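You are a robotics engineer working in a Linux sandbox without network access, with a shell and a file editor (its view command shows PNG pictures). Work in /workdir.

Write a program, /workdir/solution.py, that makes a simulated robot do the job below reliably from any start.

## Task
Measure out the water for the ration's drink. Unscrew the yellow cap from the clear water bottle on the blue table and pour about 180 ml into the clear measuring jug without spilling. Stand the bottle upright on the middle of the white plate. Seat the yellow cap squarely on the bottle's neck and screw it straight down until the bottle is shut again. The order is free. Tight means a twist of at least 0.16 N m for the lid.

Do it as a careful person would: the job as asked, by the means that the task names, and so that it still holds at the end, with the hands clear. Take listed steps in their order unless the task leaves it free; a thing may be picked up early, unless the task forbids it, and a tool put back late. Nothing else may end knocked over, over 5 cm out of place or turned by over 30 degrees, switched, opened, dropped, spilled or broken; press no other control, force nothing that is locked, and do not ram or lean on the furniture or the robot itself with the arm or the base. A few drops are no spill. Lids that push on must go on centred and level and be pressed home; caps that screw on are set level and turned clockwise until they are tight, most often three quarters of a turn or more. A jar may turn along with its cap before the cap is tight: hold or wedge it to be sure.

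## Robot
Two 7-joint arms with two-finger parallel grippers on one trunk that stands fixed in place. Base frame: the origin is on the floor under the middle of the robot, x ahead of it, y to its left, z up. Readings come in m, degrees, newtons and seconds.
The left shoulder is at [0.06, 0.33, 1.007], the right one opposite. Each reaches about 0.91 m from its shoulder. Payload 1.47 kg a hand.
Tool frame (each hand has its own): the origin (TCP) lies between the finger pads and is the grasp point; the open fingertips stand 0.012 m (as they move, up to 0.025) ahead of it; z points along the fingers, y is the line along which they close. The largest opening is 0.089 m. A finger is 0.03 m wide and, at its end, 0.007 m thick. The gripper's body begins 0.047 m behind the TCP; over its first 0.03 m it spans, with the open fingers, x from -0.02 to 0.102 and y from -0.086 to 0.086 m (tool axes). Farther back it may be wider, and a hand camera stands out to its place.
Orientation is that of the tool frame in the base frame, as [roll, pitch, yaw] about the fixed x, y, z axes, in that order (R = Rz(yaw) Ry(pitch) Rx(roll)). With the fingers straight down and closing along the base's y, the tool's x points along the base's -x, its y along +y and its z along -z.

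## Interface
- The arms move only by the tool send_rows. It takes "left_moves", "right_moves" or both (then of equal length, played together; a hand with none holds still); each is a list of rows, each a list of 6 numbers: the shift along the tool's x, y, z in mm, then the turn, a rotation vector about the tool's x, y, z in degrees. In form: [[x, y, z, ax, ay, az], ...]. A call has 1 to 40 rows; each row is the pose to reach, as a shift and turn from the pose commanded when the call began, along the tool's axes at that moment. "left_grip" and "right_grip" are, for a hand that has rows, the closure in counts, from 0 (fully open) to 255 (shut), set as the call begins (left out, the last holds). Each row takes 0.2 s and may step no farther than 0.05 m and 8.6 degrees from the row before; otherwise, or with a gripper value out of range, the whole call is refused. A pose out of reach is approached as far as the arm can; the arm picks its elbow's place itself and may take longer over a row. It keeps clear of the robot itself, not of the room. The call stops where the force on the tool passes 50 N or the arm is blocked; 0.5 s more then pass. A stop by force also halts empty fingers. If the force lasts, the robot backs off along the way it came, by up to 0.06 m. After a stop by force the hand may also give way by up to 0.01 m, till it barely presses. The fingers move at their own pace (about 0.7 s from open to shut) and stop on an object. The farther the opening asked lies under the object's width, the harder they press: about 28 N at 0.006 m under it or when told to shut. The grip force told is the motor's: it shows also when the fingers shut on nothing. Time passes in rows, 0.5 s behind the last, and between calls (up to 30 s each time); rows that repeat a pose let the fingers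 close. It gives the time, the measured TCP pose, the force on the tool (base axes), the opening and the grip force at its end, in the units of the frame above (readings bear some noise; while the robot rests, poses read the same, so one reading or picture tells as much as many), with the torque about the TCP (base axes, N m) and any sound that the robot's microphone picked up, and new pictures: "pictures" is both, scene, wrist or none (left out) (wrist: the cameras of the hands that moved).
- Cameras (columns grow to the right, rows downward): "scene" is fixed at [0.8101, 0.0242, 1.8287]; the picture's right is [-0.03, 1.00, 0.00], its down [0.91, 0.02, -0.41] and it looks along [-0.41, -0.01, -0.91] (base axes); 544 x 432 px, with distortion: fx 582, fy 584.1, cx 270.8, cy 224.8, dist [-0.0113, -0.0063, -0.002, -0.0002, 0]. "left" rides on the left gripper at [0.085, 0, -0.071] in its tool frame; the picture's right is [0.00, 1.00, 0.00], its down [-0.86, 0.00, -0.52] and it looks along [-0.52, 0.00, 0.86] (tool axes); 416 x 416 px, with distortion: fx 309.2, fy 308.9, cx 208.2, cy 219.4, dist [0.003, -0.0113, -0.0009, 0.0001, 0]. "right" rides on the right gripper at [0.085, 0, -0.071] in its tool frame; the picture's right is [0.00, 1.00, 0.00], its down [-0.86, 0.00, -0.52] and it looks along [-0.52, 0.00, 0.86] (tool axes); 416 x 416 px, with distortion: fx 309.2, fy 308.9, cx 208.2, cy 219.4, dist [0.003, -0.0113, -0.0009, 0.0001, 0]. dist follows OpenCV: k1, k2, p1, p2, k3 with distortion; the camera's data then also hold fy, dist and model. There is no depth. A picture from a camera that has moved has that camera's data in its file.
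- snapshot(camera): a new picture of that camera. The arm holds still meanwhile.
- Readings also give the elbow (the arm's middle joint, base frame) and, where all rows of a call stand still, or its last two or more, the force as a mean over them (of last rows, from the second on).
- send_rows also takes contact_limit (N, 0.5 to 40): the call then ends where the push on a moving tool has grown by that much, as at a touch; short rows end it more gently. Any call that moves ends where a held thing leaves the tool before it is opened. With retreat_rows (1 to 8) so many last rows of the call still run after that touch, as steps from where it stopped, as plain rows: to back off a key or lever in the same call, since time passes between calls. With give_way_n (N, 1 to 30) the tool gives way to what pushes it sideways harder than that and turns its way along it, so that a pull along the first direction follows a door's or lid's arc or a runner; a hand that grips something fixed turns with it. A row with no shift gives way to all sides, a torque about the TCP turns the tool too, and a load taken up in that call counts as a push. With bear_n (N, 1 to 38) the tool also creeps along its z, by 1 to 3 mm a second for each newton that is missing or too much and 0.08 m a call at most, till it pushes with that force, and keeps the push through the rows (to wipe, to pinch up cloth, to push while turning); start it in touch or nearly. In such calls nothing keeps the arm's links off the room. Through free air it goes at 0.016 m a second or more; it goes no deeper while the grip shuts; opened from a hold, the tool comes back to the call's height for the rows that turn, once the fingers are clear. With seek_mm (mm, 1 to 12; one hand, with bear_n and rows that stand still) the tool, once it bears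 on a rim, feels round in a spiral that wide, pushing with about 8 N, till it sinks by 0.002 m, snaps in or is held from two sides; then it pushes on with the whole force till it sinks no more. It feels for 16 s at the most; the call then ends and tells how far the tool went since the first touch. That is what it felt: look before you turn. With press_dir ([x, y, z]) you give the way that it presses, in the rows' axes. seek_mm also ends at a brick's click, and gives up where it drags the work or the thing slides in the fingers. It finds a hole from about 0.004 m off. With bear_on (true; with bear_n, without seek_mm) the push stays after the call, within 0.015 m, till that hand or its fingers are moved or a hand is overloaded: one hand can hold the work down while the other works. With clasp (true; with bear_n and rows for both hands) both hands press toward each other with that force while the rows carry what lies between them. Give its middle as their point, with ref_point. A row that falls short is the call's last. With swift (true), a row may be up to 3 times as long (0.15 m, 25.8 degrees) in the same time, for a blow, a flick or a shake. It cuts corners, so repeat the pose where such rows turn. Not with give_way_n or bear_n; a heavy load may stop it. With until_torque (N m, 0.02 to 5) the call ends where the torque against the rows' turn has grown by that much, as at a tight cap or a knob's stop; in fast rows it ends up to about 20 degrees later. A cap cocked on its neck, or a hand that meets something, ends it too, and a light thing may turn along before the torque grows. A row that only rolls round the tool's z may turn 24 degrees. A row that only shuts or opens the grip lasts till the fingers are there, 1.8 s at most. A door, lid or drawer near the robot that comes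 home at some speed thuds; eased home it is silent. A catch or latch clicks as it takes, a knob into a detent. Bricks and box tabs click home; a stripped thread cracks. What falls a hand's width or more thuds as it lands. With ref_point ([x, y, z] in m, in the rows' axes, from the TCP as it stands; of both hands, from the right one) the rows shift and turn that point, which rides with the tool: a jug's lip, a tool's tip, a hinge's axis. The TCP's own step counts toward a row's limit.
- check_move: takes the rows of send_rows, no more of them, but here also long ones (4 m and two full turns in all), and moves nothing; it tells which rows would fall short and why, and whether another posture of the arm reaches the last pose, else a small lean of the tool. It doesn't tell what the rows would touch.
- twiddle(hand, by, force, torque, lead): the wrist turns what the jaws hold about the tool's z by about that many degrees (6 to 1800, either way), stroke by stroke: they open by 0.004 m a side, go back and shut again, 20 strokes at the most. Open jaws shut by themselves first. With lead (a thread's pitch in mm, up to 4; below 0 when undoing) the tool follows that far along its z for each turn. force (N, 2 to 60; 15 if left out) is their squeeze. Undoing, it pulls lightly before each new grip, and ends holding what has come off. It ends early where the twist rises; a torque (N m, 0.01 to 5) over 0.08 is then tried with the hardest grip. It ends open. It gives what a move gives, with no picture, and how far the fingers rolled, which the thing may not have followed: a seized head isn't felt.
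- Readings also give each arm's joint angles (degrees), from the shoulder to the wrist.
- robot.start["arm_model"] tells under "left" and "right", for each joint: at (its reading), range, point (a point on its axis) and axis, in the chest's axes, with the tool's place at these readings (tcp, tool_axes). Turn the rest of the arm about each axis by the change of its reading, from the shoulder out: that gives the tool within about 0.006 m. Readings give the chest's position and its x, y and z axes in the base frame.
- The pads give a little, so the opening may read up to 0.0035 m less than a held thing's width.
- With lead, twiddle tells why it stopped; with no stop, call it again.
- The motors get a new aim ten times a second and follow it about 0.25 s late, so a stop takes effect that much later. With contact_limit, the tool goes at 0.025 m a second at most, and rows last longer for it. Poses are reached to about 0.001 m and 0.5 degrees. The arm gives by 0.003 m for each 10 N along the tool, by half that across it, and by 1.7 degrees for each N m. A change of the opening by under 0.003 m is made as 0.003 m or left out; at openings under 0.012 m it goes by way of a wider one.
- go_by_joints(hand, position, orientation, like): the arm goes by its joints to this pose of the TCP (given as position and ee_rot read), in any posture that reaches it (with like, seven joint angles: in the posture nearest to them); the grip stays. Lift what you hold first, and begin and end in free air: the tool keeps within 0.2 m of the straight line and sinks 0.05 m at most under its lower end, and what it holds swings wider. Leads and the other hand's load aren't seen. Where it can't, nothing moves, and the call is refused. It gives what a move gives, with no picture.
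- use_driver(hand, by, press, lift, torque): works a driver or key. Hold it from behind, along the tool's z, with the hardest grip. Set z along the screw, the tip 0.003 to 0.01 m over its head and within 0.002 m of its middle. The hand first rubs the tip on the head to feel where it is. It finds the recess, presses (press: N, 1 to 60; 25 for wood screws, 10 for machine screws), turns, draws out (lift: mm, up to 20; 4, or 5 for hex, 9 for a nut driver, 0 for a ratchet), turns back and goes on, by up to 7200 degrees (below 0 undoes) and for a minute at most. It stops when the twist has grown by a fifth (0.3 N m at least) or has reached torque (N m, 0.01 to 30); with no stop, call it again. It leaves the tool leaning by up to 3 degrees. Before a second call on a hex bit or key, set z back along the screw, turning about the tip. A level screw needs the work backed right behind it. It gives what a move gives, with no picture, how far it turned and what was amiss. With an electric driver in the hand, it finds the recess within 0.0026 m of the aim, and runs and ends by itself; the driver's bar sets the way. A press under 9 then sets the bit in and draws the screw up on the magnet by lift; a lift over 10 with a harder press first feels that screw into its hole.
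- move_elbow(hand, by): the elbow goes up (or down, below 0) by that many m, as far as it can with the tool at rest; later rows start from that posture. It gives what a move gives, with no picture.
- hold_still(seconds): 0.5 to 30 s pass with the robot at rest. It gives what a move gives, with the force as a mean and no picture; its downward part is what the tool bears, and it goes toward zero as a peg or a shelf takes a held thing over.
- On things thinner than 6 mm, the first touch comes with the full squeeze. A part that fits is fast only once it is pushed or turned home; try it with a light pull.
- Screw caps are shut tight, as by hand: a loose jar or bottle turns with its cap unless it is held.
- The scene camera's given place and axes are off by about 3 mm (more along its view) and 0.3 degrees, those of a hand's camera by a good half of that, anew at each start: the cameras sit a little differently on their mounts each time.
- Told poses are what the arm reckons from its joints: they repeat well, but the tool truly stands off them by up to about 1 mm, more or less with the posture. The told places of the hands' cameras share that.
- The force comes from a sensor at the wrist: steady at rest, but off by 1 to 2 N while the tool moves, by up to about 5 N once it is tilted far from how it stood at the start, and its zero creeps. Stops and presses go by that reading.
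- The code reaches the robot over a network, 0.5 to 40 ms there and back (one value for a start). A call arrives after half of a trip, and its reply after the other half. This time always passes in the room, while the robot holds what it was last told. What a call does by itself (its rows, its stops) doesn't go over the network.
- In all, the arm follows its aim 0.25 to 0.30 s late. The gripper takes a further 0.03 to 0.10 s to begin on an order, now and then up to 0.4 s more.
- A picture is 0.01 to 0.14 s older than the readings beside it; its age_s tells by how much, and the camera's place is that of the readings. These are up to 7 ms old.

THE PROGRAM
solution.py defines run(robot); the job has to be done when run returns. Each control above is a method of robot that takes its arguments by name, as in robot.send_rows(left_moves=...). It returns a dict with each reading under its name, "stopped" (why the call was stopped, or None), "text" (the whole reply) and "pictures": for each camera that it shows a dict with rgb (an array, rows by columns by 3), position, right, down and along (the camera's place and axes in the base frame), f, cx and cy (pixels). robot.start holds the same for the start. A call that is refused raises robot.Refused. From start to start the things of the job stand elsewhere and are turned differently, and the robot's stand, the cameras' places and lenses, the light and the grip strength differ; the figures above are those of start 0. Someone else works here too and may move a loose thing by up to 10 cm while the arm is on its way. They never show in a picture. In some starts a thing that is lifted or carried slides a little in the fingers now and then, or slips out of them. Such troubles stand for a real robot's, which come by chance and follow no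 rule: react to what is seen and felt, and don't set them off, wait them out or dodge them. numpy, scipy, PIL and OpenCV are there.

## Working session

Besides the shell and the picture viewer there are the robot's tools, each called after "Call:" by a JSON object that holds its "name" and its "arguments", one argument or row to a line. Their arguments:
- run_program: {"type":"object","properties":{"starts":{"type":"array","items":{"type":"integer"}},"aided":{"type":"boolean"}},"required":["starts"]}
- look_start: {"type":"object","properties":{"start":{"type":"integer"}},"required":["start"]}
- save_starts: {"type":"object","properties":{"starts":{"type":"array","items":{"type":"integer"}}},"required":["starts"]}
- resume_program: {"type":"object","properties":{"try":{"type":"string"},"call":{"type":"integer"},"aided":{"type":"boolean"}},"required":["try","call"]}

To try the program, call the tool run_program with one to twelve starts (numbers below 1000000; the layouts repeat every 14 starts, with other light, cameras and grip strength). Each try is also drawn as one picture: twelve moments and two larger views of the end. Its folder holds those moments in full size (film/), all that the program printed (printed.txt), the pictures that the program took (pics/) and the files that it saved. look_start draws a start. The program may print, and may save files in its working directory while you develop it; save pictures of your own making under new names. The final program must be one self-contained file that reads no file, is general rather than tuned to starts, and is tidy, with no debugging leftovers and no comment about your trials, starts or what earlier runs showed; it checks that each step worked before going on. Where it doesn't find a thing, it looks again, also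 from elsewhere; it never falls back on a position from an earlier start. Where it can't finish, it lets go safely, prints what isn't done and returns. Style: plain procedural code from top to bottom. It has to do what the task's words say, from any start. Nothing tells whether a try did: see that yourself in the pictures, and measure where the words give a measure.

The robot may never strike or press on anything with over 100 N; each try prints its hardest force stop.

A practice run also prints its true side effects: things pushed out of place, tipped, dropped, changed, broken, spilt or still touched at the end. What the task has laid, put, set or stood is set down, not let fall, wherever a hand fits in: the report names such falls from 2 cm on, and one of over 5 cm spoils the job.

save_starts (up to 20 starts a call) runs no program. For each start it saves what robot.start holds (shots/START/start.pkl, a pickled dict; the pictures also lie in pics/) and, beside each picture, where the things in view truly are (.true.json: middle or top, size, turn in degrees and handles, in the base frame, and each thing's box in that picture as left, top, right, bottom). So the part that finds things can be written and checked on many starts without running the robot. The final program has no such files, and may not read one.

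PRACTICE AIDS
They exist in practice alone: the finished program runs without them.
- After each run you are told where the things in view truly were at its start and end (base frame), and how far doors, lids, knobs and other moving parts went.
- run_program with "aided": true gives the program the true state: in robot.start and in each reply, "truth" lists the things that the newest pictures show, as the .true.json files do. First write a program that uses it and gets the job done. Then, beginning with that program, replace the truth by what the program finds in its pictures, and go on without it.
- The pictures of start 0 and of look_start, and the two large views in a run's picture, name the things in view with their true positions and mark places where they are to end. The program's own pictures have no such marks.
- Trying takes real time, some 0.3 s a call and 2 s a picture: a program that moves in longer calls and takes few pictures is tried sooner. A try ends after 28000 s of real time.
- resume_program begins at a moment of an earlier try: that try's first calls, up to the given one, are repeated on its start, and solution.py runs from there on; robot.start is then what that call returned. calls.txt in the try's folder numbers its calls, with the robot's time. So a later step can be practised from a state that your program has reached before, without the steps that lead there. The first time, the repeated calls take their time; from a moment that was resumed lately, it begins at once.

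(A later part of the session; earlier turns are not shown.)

```bash
cd /workdir && cat src/a_head.py src/b_arm.py
```

```text
"""Measure 180 ml of water from a capped bottle into a jug, cap the bottle and stand it on the plate.

One hand holds the bottle from the side; the other works the cap from above and lends its camera.
Lengths are in m, angles in degrees, forces in N and volumes in ml.
"""
import itertools
import warnings

import cv2
import numpy as np
from scipy.optimize import least_squares
from scipy.spatial.transform import Rotation

# The job
WANTED_ML = 180.0
TIGHT_TORQUE = 0.16

# The things; heights count from each thing's foot
BOTTLE_RADIUS, MOUTH_HEIGHT, GRASP_HEIGHT, CARRY_HEIGHT = 0.032, 0.213, 0.088, 0.062
CAP_RADIUS, CAP_TOP, THREAD_PITCH_MM = 0.0157, 0.2165, 3.0
YELLOW_LENGTH, YELLOW_MIDDLE, RING_LENGTH, RING_MIDDLE = 0.0202, 0.2064, 0.0045, 0.1985
JUG_RADIUS, JUG_FOOT_RADIUS, JUG_HEIGHT, JUG_SPOUT = 0.0585, 0.049, 0.144, 0.0135
PLATE_RADIUS, PLATE_HEIGHT, PLATE_FLOOR = 0.099, 0.019, 0.0065
CLUTTER_HEIGHT, MAP_CELL = 0.11, 0.01

# The weight (as water, its own included) that the bottle keeps at each tilt, and how fast the rest runs out
KEEPING_TILTS = (45, 60, 70, 75, 80, 83, 86, 89, 92, 95, 98, 102, 110)
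KEPT_WEIGHTS = (530, 522, 493, 458, 395, 325, 252, 186, 130, 79, 49, 31, 21)
OUTFLOW = 0.032

# The robot
HOLDER, CAPPER = "right", "left"
CAMERA_PLACE = np.array([0.085, 0.0, -0.071])
FULL_OPENING, SHUT_TIPS_AHEAD = 0.089, 0.025
POLE = (-0.1, 0.0, 0.04, 1.65)
HAND_BALLS = np.array([[0, 0, -0.247, 0.05], [0, 0, -0.19, 0.048], [0, 0, -0.13, 0.048], [0, 0, -0.085, 0.042],
                       [0, 0.058, -0.055, 0.03], [0, -0.058, -0.055, 0.03], [0.08, 0, -0.072, 0.028],
                       [0, 0.045, -0.005, 0.02], [0, -0.045, -0.005, 0.02]])
BOTTLE_BALLS = np.array([[-0.06, 0, 0, 0.036], [-0.02, 0, 0, 0.033], [0.025, 0, 0, 0.033], [0.07, 0, 0, 0.026],
                         [0.112, 0, 0, 0.017]])
SIDE_POSTURES = [[turn, 50, swivel, 135, 120, 55, -150] for turn, swivel in
                 ((-110, 70), (-60, 50), (-30, 20), (0, 10), (20, -20), (50, -30), (80, -50))]
TOP_POSTURES = [[turn, 10, 0, 85, 0, 85, roll] for turn in (-30, 30) for roll in (-110, 0, 110)]

# The holder's way to a standing bottle, in at its slim shoulder and down round its body, and its way back:
# distances behind the bottle and heights
APPROACH = [(0.15, 0.3), (0.15, 0.16), (0.07, 0.15), (0, 0.145), (0, GRASP_HEIGHT)]
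RETREAT = [(0.035, GRASP_HEIGHT + 0.01), APPROACH[2], APPROACH[1]]

X, Y, Z = np.eye(3)
WAYS = np.array([[np.cos(angle), np.sin(angle)] for angle in np.radians(np.arange(0, 360, 7.5))]).T
STILL = [0.0] * 6
job = {}


class Unfinished(Exception):
    """A step of the job could not be done."""


# ---------------------------------------------------------------- geometry and the arms' model

def turned(axis, degrees):
    return Rotation.from_rotvec(np.radians(degrees) * np.asarray(axis, float)).as_matrix()


def heading(degrees):
    return np.array([np.cos(np.radians(degrees)), np.sin(np.radians(degrees)), 0.0])


def level_tool(yaw):
    """Tool axes with level fingers and the camera on top."""
    return np.column_stack([Z, np.cross(heading(yaw), Z), heading(yaw)])


def hanging_tool(yaw):
    """Tool axes with the fingers straight down."""
    return turned(Z, yaw) @ np.diag([-1.0, 1.0, -1.0])


def at_height(place, z):
    return np.array([place[0], place[1], z])


def apart(a, b):
    return float(np.hypot(a[0] - b[0], a[1] - b[1]))


def other_hand(hand):
    return CAPPER if hand == HOLDER else HOLDER


def read_arm(start, hand):
    """The arm's joint axes and tool in the base frame."""
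    model, chest, origin = start["arm_model"][hand], np.array(start["chest axes"]).T, start["chest position"]
    axes = np.array(model["axis"]) @ chest.T
    return {"at": np.array(model["at"]), "range": np.array(model["range"]),
            "axes": axes / np.linalg.norm(axes, axis=1, keepdims=True),
            "points": np.array(model["point"]) @ chest.T + origin, "tcp": chest @ model["tcp"] + origin,
            "tool": Rotation.from_matrix(chest @ np.array(model["tool_axes"]).T).as_matrix()}


def chain(hand, postures):
    """For each posture: the TCP, the tool's axes, and each joint's point and axis."""
    arm, postures = job["arms"][hand], np.atleast_2d(postures)
    rotation, shift = np.tile(np.eye(3), (len(postures), 1, 1)), np.zeros((len(postures), 3))
    points, axes = [], []
    for point, axis, angles in zip(arm["points"], arm["axes"], np.radians(postures - arm["at"]).T):
        points.append(rotation @ point + shift)
        axes.append(rotation @ axis)
        rotation = rotation @ Rotation.from_rotvec(angles[:, None] * axis).as_matrix()
        shift = points[-1] - rotation @ point
    return rotation @ arm["tcp"] + shift, rotation @ arm["tool"], np.stack(points, 1), np.stack(axes, 1)


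def solve(hand, places, tools, postures, rounds=8):
    """The postures nearest to the given ones that reach the poses, and which of them do."""
    low, high = job["arms"][hand]["range"].T
    for _ in range(rounds):
        tcp, tool, points, axes = chain(hand, postures)
        twist = Rotation.from_matrix(tools @ tool.transpose(0, 2, 1)).as_rotvec()
        error = np.hstack([places - tcp, 0.3 * twist])
        jacobian = np.concatenate([np.cross(axes, tcp[:, None] - points), 0.3 * axes], 2)
        normal = jacobian.transpose(0, 2, 1) @ jacobian + 1e-4 * np.eye(6)
        step = np.degrees(jacobian @ np.linalg.solve(normal, error[..., None]))[..., 0]
        step *= 20 / np.maximum(20, np.abs(step).max(1, keepdims=True))
        postures = np.clip(postures + step, low + 2, high - 2)
    return postures, np.linalg.norm(error, axis=1) < 0.001


def balls(hand, postures):
    """Centres and radii of balls that wrap the arm (9), the hand and the bottle that it may carry."""
    tcp, tool, points, _ = chain(hand, postures)
    riding = np.vstack([HAND_BALLS, BOTTLE_BALLS]) if hand == HOLDER and holds(hand) else HAND_BALLS
    upper = [points[:, 1] + share * (points[:, 3] - points[:, 1]) for share in (0.25, 0.5, 0.75, 1.0)]
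    fore = [points[:, 3] + share * (points[:, 5] - points[:, 3]) for share in (0.2, 0.4, 0.6, 0.8, 1.0)]
    centres = np.concatenate([np.stack(upper + fore, 1), tcp[:, None] + riding[:, :3] @ tool.transpose(0, 2, 1)], 1)
    return centres, np.concatenate([[0.075] * 4, [0.07, 0.07, 0.065, 0.065, 0.06], riding[:, 3]])


def post_gaps(centres, radii, posts):
    """How far each ball stays from the nearest of some upright cylinders (x, y, radius, top)."""
    posts = np.reshape(posts, (-1, 4))
    beside = np.linalg.norm(centres[..., None, :2] - posts[:, :2], axis=-1) - posts[:, 2]
    above = centres[..., None, 2] - posts[:, 3]
    gaps = np.hypot(np.maximum(beside, 0), np.maximum(above, 0)) + np.minimum(np.maximum(beside, above), 0)
    return gaps.min(-1, initial=1.0) - radii


def ball_gaps(centres, radii, other_centres, other_radii):
    return (np.linalg.norm(centres[:, :, None] - other_centres[:, None], axis=-1) - other_radii).min(-1) - radii


def gaps(hand, postures, ignore=()):
    """For each posture and ball, the distance to the robot itself, the table and the known things."""
    centres, radii = balls(hand, postures)
    other = other_hand(hand)
    own_column, other_column = ((*job["arms"][name]["points"][1][:2], 0.07, job["arms"][name]["points"][1][2] + 0.06)
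                                for name in (hand, other))
    posts = [POLE, other_column] + [post for name, posts in job["posts"].items() if name not in ignore for post in posts]
    result = post_gaps(centres, radii, posts)
    result[:, :18] = np.minimum(result[:, :18], centres[:, :18, 2] - radii[:18] - job["table"])
    result[:, 7:] = np.minimum(result[:, 7:], post_gaps(centres[:, 7:], radii[7:], own_column))
    result[:, 9:] = np.minimum(result[:, 9:], ball_gaps(centres[:, 9:], radii[9:], centres[:, :5], radii[:5]))
    if "other arm" not in ignore:
        result = np.minimum(result, ball_gaps(centres, radii, *balls(other, joints(other))))
    return result


def clutter_distance(places):
    cells = job["cells"]
    index = np.clip(np.round((places[..., :2] - cells[0, 0]) / MAP_CELL).astype(int), 0, len(cells) - 1)
    return job["clutter distance"][index[..., 0], index[..., 1]]


def strain(hand, postures, ignore):
    """How awkward each posture is (near joint limits, stretched, close to things), and its least gap."""
    low, high = job["arms"][hand]["range"].T
    cost = (np.maximum(0, 22 - np.minimum(postures - low, high - postures)) ** 2).sum(1) / 100
    cost += np.maximum(0, 60 - postures[:, 3]) ** 2 / 200
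    if hand == HOLDER:  # with the upper arm upright, the elbow's path cannot be foreseen
        cost += np.maximum(0, 20 - postures[:, 1]).clip(max=25) ** 2 / 150
    room = gaps(hand, postures, ignore)
    cost += (np.maximum(0, 0.045 - room) ** 2).sum(1) / 0.015 ** 2
    centres, radii = balls(hand, postures)
    among_clutter = centres[..., 2] - radii < job["table"] + CLUTTER_HEIGHT
    cost += (among_clutter * np.clip(radii + 0.01 - clutter_distance(centres), 0, 0.03)).sum(1) / 0.02
    return cost, room.min(1)


def ranked_routes(hand, routes, dislikes, seeds=None, ignore=()):
    """The routes (lists of poses) that the arm can follow, the easiest first: (cost, index, first posture).

    With seeds, a route starts in a posture of their kind; without, it starts from the arm's present posture.
    """
    least = 0.003 if seeds else min(0.003, gaps(hand, joints(hand)[None], ignore).min() - 0.004)
    routes = [route[:1] + between(route, 0.04, 10) if seeds else between([pose(hand)] + route, 0.04, 10)
              for route in routes]
    starts = np.array(seeds or [joints(hand)], float)
    index, postures = np.repeat(np.arange(len(routes)), len(starts)), np.tile(starts, (len(routes), 1))
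    first, worst, total = postures, np.zeros(len(index)), np.array(dislikes, float)[index]
    for stage in range(max(map(len, routes), default=0)):
        places, tools = (np.array([routes[k][min(stage, len(routes[k]) - 1)][part] for k in index]) for part in (0, 1))
        before, (postures, good) = postures, solve(hand, places, tools, postures, 30 if seeds and not stage else 5)
        if seeds and not stage:
            first = postures
            if seeds is SIDE_POSTURES:
                good &= (first[:, 1] > 12) & (first[:, 4] > 10) & (first[:, 5] > 5) & (first[:, 6] < -95)
            else:
                good &= (np.abs(first[:, 4]) < 75) & (first[:, 5] > 20) & (np.abs(first[:, 2]) < 75)
        else:
            good &= np.abs(postures - before).max(1) < 40
        cost, room = strain(hand, postures, ignore)
        worst, total = np.maximum(worst, cost), total + 0.05 * cost * [stage < len(routes[k]) for k in index]
        index, postures, first, worst, total = (part[good & (room > least)] for part in
                                                (index, postures, first, worst, total))
        if not len(index):
            break
    return [(worst[k] + total[k], index[k], first[k]) for k in np.argsort(worst + total)]


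def swing_path(hand, goal):
    """Postures that lead to the goal through free air, higher than anything on the table, or None."""
    start, random = joints(hand), np.random.default_rng(0)
    least = min(0.02, gaps(hand, np.array([start, goal])).min() - 0.001)
    low, high = job["arms"][hand]["range"].T
    for attempt in range(100):
        via = np.clip((start + goal) / 2 + min(attempt, 35) * random.normal(size=7), low + 10, high - 10)
        legs = [np.linspace(a, b, 3 * int(np.abs(b - a).max() // 24) + 4)[1:] for a, b in ((start, via), (via, goal))]
        path = np.vstack(legs)
        centres, radii = balls(hand, path)
        if gaps(hand, path).min() > least and (centres[:, 4:, 2] - radii[4:]).min() > job["table"] + CAP_TOP + 0.015:
            return path[2::3]
    return None


def between(poses, step, turn):
    """The poses after the first, filled in so that none is more than a step and a turn from the last."""
    result = []
    for (place, tool), (next_place, next_tool) in zip(poses, poses[1:]):
        twist = Rotation.from_matrix(tool.T @ next_tool).as_rotvec(degrees=True)
        count = int(np.ceil(max(np.linalg.norm(next_place - place) / step, np.linalg.norm(twist) / turn, 1)))
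        result += [(place + (next_place - place) * k / count, tool @ turned(twist, k / count))
                   for k in range(1, count + 1)]
    return result


# ---------------------------------------------------------------- moving

def call(control, **arguments):
    reply = getattr(job["robot"], control)(**arguments)
    job["reading"] = {**job["reading"], **reply}
    return reply


def joints(hand):
    return np.array(job["reading"][hand + "_joint angles"])


def pose(hand):
    reading = job["reading"]
    tool = Rotation.from_euler("xyz", reading[hand + "_ee_rot"], degrees=True).as_matrix()
    return np.array(reading[hand + "_position"]), tool


def holds(hand):
    return job["reading"][hand + "_finger_force"] > 8 and job["reading"][hand + "_opening"] > 0.02


def send(hand, poses, **options):
    """Send poses in the base frame as rows."""
    place, tool = pose(hand)
    rows = [[*(1000 * tool.T @ (p - place)), *Rotation.from_matrix(tool.T @ t).as_rotvec(degrees=True)]
            for p, t in poses]
    return call("send_rows", **{hand + "_moves": np.array(rows).tolist()}, **options)


def move(hand, route, step=0.02, turn=5):
    """Go along straight lines through some poses."""
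    poses = between([pose(hand)] + route, step, turn)
    for first in range(0, len(poses), 40):
        if send(hand, poses[first:first + 40])["stopped"]:
            raise Unfinished(f"the {hand} hand was stopped: {job['reading']['stopped']}")


def lower(hand, z, force):
    """Sink slowly toward a height; true if the tool was stopped by a touch on the way."""
    place, tool = pose(hand)
    poses = between([(place, tool), (at_height(place, z), tool)], 0.0015, 5)
    return any(send(hand, poses[first:first + 40], contact_limit=force)["stopped"]
               for first in range(0, len(poses), 40))


def swing_to_route(hand, routes, dislikes, seeds, ignore=()):
    """Go by the joints to the start of the best of some routes, and return that route."""
    ranked = ranked_routes(hand, routes, dislikes, seeds, ignore)
    ranked.sort(key=lambda entry: entry[0] + np.abs(entry[2] - joints(hand)).sum() / 1000)
    for _, index, goal in ranked[:25]:
        path = swing_path(hand, goal)
        if path is None:
            continue
        for posture, place, tool in zip(path, *chain(hand, path)[:2]):
            with warnings.catch_warnings():
                warnings.simplefilter("ignore")
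                angles = Rotation.from_matrix(tool).as_euler("xyz", degrees=True)
            if call("go_by_joints", hand=hand, position=place.tolist(), orientation=angles.tolist(),
                    like=posture.tolist())["stopped"]:
                raise Unfinished(f"the {hand} arm was stopped: {job['reading']['stopped']}")
        return routes[index]
    raise Unfinished(f"the {hand} hand has no free way to its next place")


def set_opening(hand, width):
    """Drive the fingers to a width (0 grips) and return the opening reached."""
    counts = int(np.clip(255 * (1 - width / FULL_OPENING), 0, 255))
    return call("send_rows", **{hand + "_moves": [STILL] * 3, hand + "_grip": counts})[hand + "_opening"]


def borne_ml(hand, seconds=0.5):
    """The downward force on a resting hand, as a volume of water; only its changes during one rest mean much."""
    return -call("hold_still", seconds=seconds)[hand + "_mean force"][2] / 0.00981
```

```bash
cd /workdir && cat src/c_sight.py src/d_track.py
```

```text
# ---------------------------------------------------------------- seeing

def project(camera, points):
    """Pixels of points in the base frame; those behind the camera land outside the picture."""
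    offset = np.asarray(points, float) - camera["position"]
    depth = np.maximum(offset @ camera["along"], 1e-6)
    x, y = (np.clip(offset @ camera[axis] / depth, -1.2, 1.2) for axis in ("right", "down"))
    (k1, k2, p1, p2, k3), r2 = camera["dist"], x * x + y * y
    gain = 1 + r2 * (k1 + r2 * (k2 + r2 * k3))
    return np.stack([camera["cx"] + camera["f"] * (x * gain + 2 * p1 * x * y + p2 * (r2 + 2 * x * x)),
                     camera["cy"] + camera["fy"] * (y * gain + 2 * p2 * x * y + p1 * (r2 + 2 * y * y))], -1)


def ray(camera, pixel):
    lens = np.array([[camera["f"], 0, camera["cx"]], [0, camera["fy"], camera["cy"]], [0, 0, 1]])
    x, y = cv2.undistortPoints(np.reshape(pixel, (1, 1, 2)).astype(float), lens, np.array(camera["dist"]))[0, 0]
    way = x * camera["right"] + y * camera["down"] + camera["along"]
    return way / np.linalg.norm(way)


def grid(middle, reach, cell):
    steps = cell * np.arange(-round(reach / cell), round(reach / cell) + 1)
    return np.stack(np.meshgrid(middle[0] + steps, middle[1] + steps, indexing="ij"), -1)


def level_view(camera, cells, z):
    """The logarithm of the colours that the camera sees at cells of a level plane, and which cells it sees."""
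    pixels = project(camera, np.dstack([cells, np.full(cells.shape[:2], z)])).astype(np.float32)
    seen = ((pixels > 1) & (pixels < np.array(camera["rgb"].shape[1::-1]) - 2)).all(-1)
    smooth = cv2.GaussianBlur(camera["rgb"].astype(np.float32), (0, 0), 0.7)
    return np.log(cv2.remap(smooth, pixels, None, cv2.INTER_LINEAR, borderMode=cv2.BORDER_REPLICATE) + 20), seen


def slopes(values):
    return cv2.Sobel(values, -1, 0, 1) + 1j * cv2.Sobel(values, -1, 1, 0)


def edge_field(camera, cells, z):
    """Edges of either sign on a level plane, as complex numbers: twice their direction, and a strength up to 1."""
    colours, seen = level_view(camera, cells, z)
    squares = slopes(colours) ** 2
    real, imaginary, energy = (cv2.GaussianBlur(part(squares).sum(-1), (0, 0), 1.2) for part in (np.real, np.imag, np.abs))
    noise = np.percentile(energy[seen], 30) if seen.any() else 1.0
    return seen * (real + 1j * imaginary) / (energy + 2 * noise + 1e-9)


def outline_fit(field, outline, cell, power):
    """For each cell, how well a field follows a power of the inward normals of an outline round it: 1 at best."""
    half = int(np.abs(outline).max() / cell) + 2
    inward = 1j * (np.roll(outline, -1) - np.roll(outline, 1))
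    kernel = np.zeros((2 * half + 1, 2 * half + 1), complex)
    spots = np.round([outline.real / cell, outline.imag / cell]).astype(int) + half
    np.add.at(kernel, tuple(spots), (inward / np.abs(inward)) ** power / len(outline))
    return sum(cv2.filter2D(part(field).astype(np.float32), -1, part(kernel).astype(np.float32),
                            borderType=cv2.BORDER_CONSTANT) for part in (np.real, np.imag))


def circle(radius, bulge=0.0):
    """A closed outline with a spout that points along -x."""
    angles = np.arange(0, 360, 2.0)
    return (radius + bulge * np.exp(-((angles - 180) / 19) ** 2)) * np.exp(1j * np.radians(angles))


def peak(scores, cells):
    best = np.unravel_index(scores.argmax(), scores.shape)
    return float(scores[best]), at_height(cells[best], job["table"])


def spot_jug(camera, middle, reach):
    """The best match for the jug round a place: its score, its foot and the direction of its handle."""
    for cell, turns in ((0.003, range(0, 360, 30)), (0.0015, range(0, 360, 10))):
        cells = grid(middle, reach + 0.08, cell)
        rim, foot = (edge_field(camera, cells, job["table"] + height) for height in (JUG_HEIGHT, 0.004))
        foot = outline_fit(foot, circle(JUG_FOOT_RADIUS), cell, 2)
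        rims = ((turn, circle(JUG_RADIUS, JUG_SPOUT) * np.exp(1j * np.radians(turn))) for turn in turns)
        score, middle, handle = max(((*peak(0.75 * outline_fit(rim, outline, cell, 2) + 0.25 * foot, cells), turn)
                                     for turn, outline in rims), key=lambda match: match[0])
        reach = 0.01
    return score, middle, handle


def spot_plate(camera, middle, reach):
    """The best match for the plate round a place, a disc that is paler than the table: its score and its foot."""
    cell = 0.002
    cells = grid(middle, reach + PLATE_RADIUS + 0.02, cell)
    colours, seen = level_view(camera, cells, job["table"] + PLATE_HEIGHT)
    paler = slopes(cv2.GaussianBlur(colours[..., 0], (0, 0), 1.0))
    return peak(outline_fit(seen * paler / (np.abs(paler) + 0.15), circle(PLATE_RADIUS), cell, 1), cells)


def yellow_patches(camera):
    """For each yellow patch of a picture, how far it extends in each of the picture directions WAYS."""
    fine = cv2.resize(cv2.GaussianBlur(camera["rgb"].astype(np.float32), (0, 0), 0.6), None, fx=2, fy=2)
    red, green, blue = fine.transpose(2, 0, 1)
    mask = np.uint8((red + green - 2 * blue > 0.25 * (red + green + 60)) & (green - blue > 0.6 * (red - blue)))
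    mask = cv2.morphologyEx(mask, cv2.MORPH_OPEN, np.ones((3, 3), np.uint8))
    count, labels = cv2.connectedComponents(cv2.dilate(mask, np.ones((7, 7), np.uint8)))
    patches = (np.argwhere(labels * mask == label)[:, ::-1] / 2 - 0.25 for label in range(1, count))
    return [(pixels @ WAYS).max(0) + 0.4 for pixels in patches if len(pixels) > 100]


def silhouette(camera, middle, length, axes):
    """How far a yellow cylinder, along the last of the axes, would extend in each of the WAYS."""
    rims = np.vstack([np.column_stack([radius * WAYS.T, np.full(WAYS.shape[1], height)]) for radius, height in
                      ((CAP_RADIUS, -length / 2), (CAP_RADIUS, length / 2 - 0.002), (CAP_RADIUS - 0.002, length / 2))])
    return (project(camera, middle + rims @ axes.T) @ WAYS).max(0)


def sightings(camera, length, z=None, axes=np.eye(3)):
    """Yellow cylinders in a picture, placed by their size or on a known level: (middle, share of outline that fits)."""
    found = []
    for extents in yellow_patches(camera):
        way = ray(camera, 2 * WAYS @ extents / len(extents))
        width = (extents + np.roll(extents, len(extents) // 2)).max()
        distance = 2.2 * CAP_RADIUS * camera["f"] / width if z is None else (z - camera["position"][2]) / way[2]
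        if not 0.05 < distance < 1.6:
            continue
        guess, free = camera["position"] + distance * way, np.eye(3)[:3 if z is None else 2]
        slack, clear = 0.6 + width / 100, np.ones(len(extents), bool)
        if length == RING_LENGTH:  # its far half shows only through the neck
            nearer = guess - 0.01 * (way - (way @ axes[:, 2]) * axes[:, 2])
            toward = project(camera, nearer) - project(camera, guess)
            slack, clear = 2 * slack, toward @ WAYS > -0.15 * np.linalg.norm(toward)

        def misfit(shift):
            missing = (silhouette(camera, guess + shift @ free, length, axes) - extents)[clear] / slack
            return np.where(missing > 0, np.arctan(2 * missing) / 2, missing)

        fit = least_squares(misfit, np.zeros(len(free)), loss="soft_l1", x_scale=0.001, max_nfev=40)
        found.append((guess + fit.x @ free, np.mean(np.abs(fit.fun) < 0.6)))
    return found


def yellow_part():
    """Length and middle height of what is yellow on the bottle: the cap with the ring under it, or the ring alone."""
    return (RING_LENGTH, RING_MIDDLE) if job["open"] else (YELLOW_LENGTH, YELLOW_MIDDLE)


def neck_estimates(camera):
    """Clear sightings of that part, each as its middle and the weight (inverse covariance) that it deserves."""
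    (length, height), estimates = yellow_part(), []
    for middle, share in sightings(camera, length, job["bottle"][2] + height if job["open"] else None):
        distance = np.linalg.norm(middle - camera["position"])
        along = np.outer(middle - camera["position"], middle - camera["position"]) / distance ** 2
        if share > 0.8:
            estimates.append((middle, (np.eye(3) - along) / (0.002 + 0.005 * distance) ** 2
                              + along / (distance * (0.025 + 0.06 * distance)) ** 2))
    return estimates


def fuse(estimates):
    """The place that fits several estimates best, its doubt along each axis, and how much they disagree."""
    spread = np.linalg.inv(sum(weight for _, weight in estimates))
    middle = spread @ sum(weight @ place for place, weight in estimates)
    return middle, np.sqrt(np.diag(spread)), sum((p - middle) @ weight @ (p - middle) for p, weight in estimates)


# ---------------------------------------------------------------- keeping track of the things

def picture(camera):
    return call("snapshot", camera=camera)["pictures"][camera]


def note_bottle(foot):
    job["bottle"] = foot
    job["posts"]["bottle"] = [(*foot[:2], BOTTLE_RADIUS, foot[2] + 0.14), (*foot[:2], 0.018, foot[2] + CAP_TOP)]


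def note_jug(foot, handle):
    job["jug"] = foot
    job["posts"]["jug"] = [(*(foot + reach * heading(handle))[:2], radius, foot[2] + JUG_HEIGHT)
                           for reach, radius in ((0, JUG_RADIUS + 0.003), (0.085, 0.018), (-0.055, 0.018))]


def map_table(cameras):
    """Find where the table is bare (a camera sees its blue there) and where other things lie on it."""
    cells = grid(job["bottle"], 0.7, MAP_CELL)
    distance = {name: np.linalg.norm(cells - job[name][:2], axis=-1) for name in ("bottle", "jug", "plate")}
    bare = distance["bottle"] < 0.05
    for camera in cameras:
        colours, seen = level_view(camera, cells, job["table"])
        tint = colours - colours.mean(-1, keepdims=True)
        sample = seen & (np.minimum.reduce(list(distance.values())) < 0.25) & (colours.mean(-1) > np.log(80))
        if sample.sum() > 500:
            blueness = tint[..., 2] - tint[..., 0]
            sample &= blueness > np.median(blueness[sample])
            bare |= (seen & (np.linalg.norm(tint - np.median(tint[sample], 0), axis=-1) < 0.07)
                     & (np.abs(colours.mean(-1) - np.median(colours[sample].mean(-1))) < 0.35))
    regions = cv2.connectedComponents(cv2.medianBlur(np.uint8(bare), 3), connectivity=4)[1]
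    bare = np.uint8(regions == regions[len(cells) // 2, len(cells) // 2])
    top = cv2.fillConvexPoly(np.zeros_like(bare), cv2.convexHull(cv2.findNonZero(bare)), 1)
    clutter = (cv2.erode(top, np.ones((5, 5))) > bare) & (distance["jug"] > 0.12) & (distance["plate"] > 0.12)
    clutter = cv2.morphologyEx(np.uint8(clutter), cv2.MORPH_OPEN, np.ones((3, 3)))
    job["cells"] = cells
    job["bare distance"], job["clutter distance"] = (MAP_CELL * cv2.distanceTransform(mask, cv2.DIST_L2, 5)
                                                     for mask in (bare, 1 - clutter))


def spot_everything(cameras):
    """Place the bottle, and by it the table's height, then the jug and the plate. False if one is missing."""
    middle_of_reach = job["arms"][HOLDER]["points"][1] * [1, 0, 1] + 0.5 * X
    estimates = [estimate for camera in cameras for estimate in neck_estimates(camera)]
    groups = [[other for other in estimates if fuse([estimate, other])[2] < 12] for estimate in estimates]
    caps = [fuse(group) for group in groups if len(group) > 1]
    caps = [cap for cap in caps if cap[1][2] < 0.009 and np.linalg.norm(cap[0] - middle_of_reach) < 0.75]
    if not caps:
        return False
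    middle, doubt, _ = min(caps, key=lambda cap: cap[1][2] + 0.001 * cap[2])
    job["table"], job["table doubt"] = middle[2] - YELLOW_MIDDLE, doubt[2]
    note_bottle(middle - YELLOW_MIDDLE * Z)
    plate_score, job["plate"] = max((spot_plate(camera, middle, 0.55) for camera in cameras), key=lambda m: m[0])
    jugs = [match for match in (spot_jug(camera, middle, 0.55) for camera in cameras)
            if apart(match[1], job["plate"]) > PLATE_RADIUS + 0.03]
    if plate_score < 0.6 or not any(match[0] > 0.65 for match in jugs):
        return False
    note_jug(*max(jugs, key=lambda match: match[0])[1:])
    map_table(cameras)
    return True


def survey():
    """Find the things in the first pictures; as long as one is missing, turn the hands and add more."""
    cameras = list(job["reading"]["pictures"].values())
    starts = {hand: pose(hand) for hand in (HOLDER, CAPPER)}
    for ahead, rise, turn in ((0.08, 0.05, 0), (0.08, 0.05, 35), (0.08, 0.05, -35), (0.18, 0, 0), (0, 0, 0)):
        if spot_everything(cameras):
            return
        for hand, (place, tool) in starts.items():
            move(hand, [(place + ahead * X + rise * Z, turned(Z, turn * np.sign(place[1])) @ tool)])
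        cameras += [picture(HOLDER), picture(CAPPER)]
    raise Unfinished("the bottle, the jug and the plate were not all found")


def hidden_share(eye, points, hand):
    """The share of some points that an arm hides from an eye."""
    (centres,), radii = balls(hand, joints(hand))
    lines = points - eye
    share = np.clip((centres - eye) @ lines.T / (lines ** 2).sum(1), 0, 1)
    return (np.linalg.norm(eye + share[..., None] * lines - centres[:, None], axis=-1) < radii[:, None]).any(0).mean()


def watch(target, radius, elsewhere=False):
    """Bring the capper's camera to a clear view of a round thing, high up and on its own side."""
    outline = target + radius * np.array([heading(angle) for angle in range(0, 360, 20)])
    routes, dislikes = [], []
    for yaw, slant, distance in itertools.product(range(-135, 46, 30), (15, 30, 45), (0.38, 0.5, 0.62, 0.75)):
        eye = target + distance * (np.cos(np.radians(slant)) * Z - np.sin(np.radians(slant)) * heading(yaw))
        tool = hanging_tool(yaw) @ turned(Y, 17 - slant)
        place = eye - tool @ CAMERA_PLACE
        if place[2] > job["table"] + 0.42 and not (elsewhere and np.linalg.norm(place - pose(CAPPER)[0]) < 0.1):
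            routes.append([(place, tool)])
            dislikes.append(6 * hidden_share(eye, outline, HOLDER) + 4 * distance + slant / 60 + 2 * (target - place)[1])
    swing_to_route(CAPPER, routes, dislikes, TOP_POSTURES)


def find_jug():
    """Bring the jug's place up to date, from other viewpoints if need be, and return how far it has moved."""
    for attempt in range(4):
        if attempt:
            watch(job["jug"] + JUG_HEIGHT * Z, JUG_RADIUS, elsewhere=True)
        score, foot, handle = spot_jug(picture(CAPPER), job["jug"], 0.05 + 0.04 * attempt)
        if score > 0.55:
            moved = apart(foot, job["jug"])
            note_jug(foot, handle)
            return moved
    raise Unfinished("the jug is no longer seen")


def find_plate(cameras):
    """Bring the plate's place up to date, from other viewpoints if need be, and return how far it has moved."""
    for attempt, camera in enumerate(cameras + [CAPPER] * 3):
        if attempt >= len(cameras):
            watch(job["plate"] + PLATE_HEIGHT * Z, PLATE_RADIUS, elsewhere=True)
        score, foot = spot_plate(picture(camera), job["plate"], 0.12)
        if score > 0.48:
            moved, job["plate"] = apart(foot, job["plate"]), foot
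            return moved
    raise Unfinished("the plate is no longer seen")


def find_bottle(cameras):
    """Bring the place of the standing bottle up to date, and return how far it has moved."""
    height = yellow_part()[1]
    expected = job["bottle"] + height * Z
    estimates = [(expected, np.diag(np.array([0.06, 0.06, job["table doubt"]]) ** -2))]
    for attempt, camera in enumerate(cameras + ["scene", CAPPER, CAPPER]):
        if attempt > len(cameras):
            watch(expected, 0.1, elsewhere=True)
        estimates += [estimate for estimate in neck_estimates(picture(camera)) if fuse(estimates + [estimate])[2] < 20]
        middle, doubt, _ = fuse(estimates)
        if attempt >= len(cameras) - 1 and doubt.max() < 0.008:
            moved = apart(middle, job["bottle"])
            note_bottle(middle - height * Z)
            return moved
    raise Unfinished("the bottle is no longer seen standing")


def find_mouth():
    """Where the mouth of the held, tilted bottle is."""
    place, tool = pose(HOLDER)
    ring = place + (RING_MIDDLE - GRASP_HEIGHT) * tool[:, 0]
    for attempt in range(3):
        if attempt:
            watch(job["jug"] + JUG_HEIGHT * Z, JUG_RADIUS, elsewhere=True)
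        found = [(share, middle) for middle, share in sightings(picture(CAPPER), RING_LENGTH, ring[2], tool[:, [1, 2, 0]])
                 if share > 0.4 and apart(middle, ring) < 0.08]
        if found:
            return max(found, key=lambda sighting: sighting[0])[1] + (MOUTH_HEIGHT - RING_MIDDLE) * tool[:, 0]
    raise Unfinished("the bottle's mouth is not seen")
```

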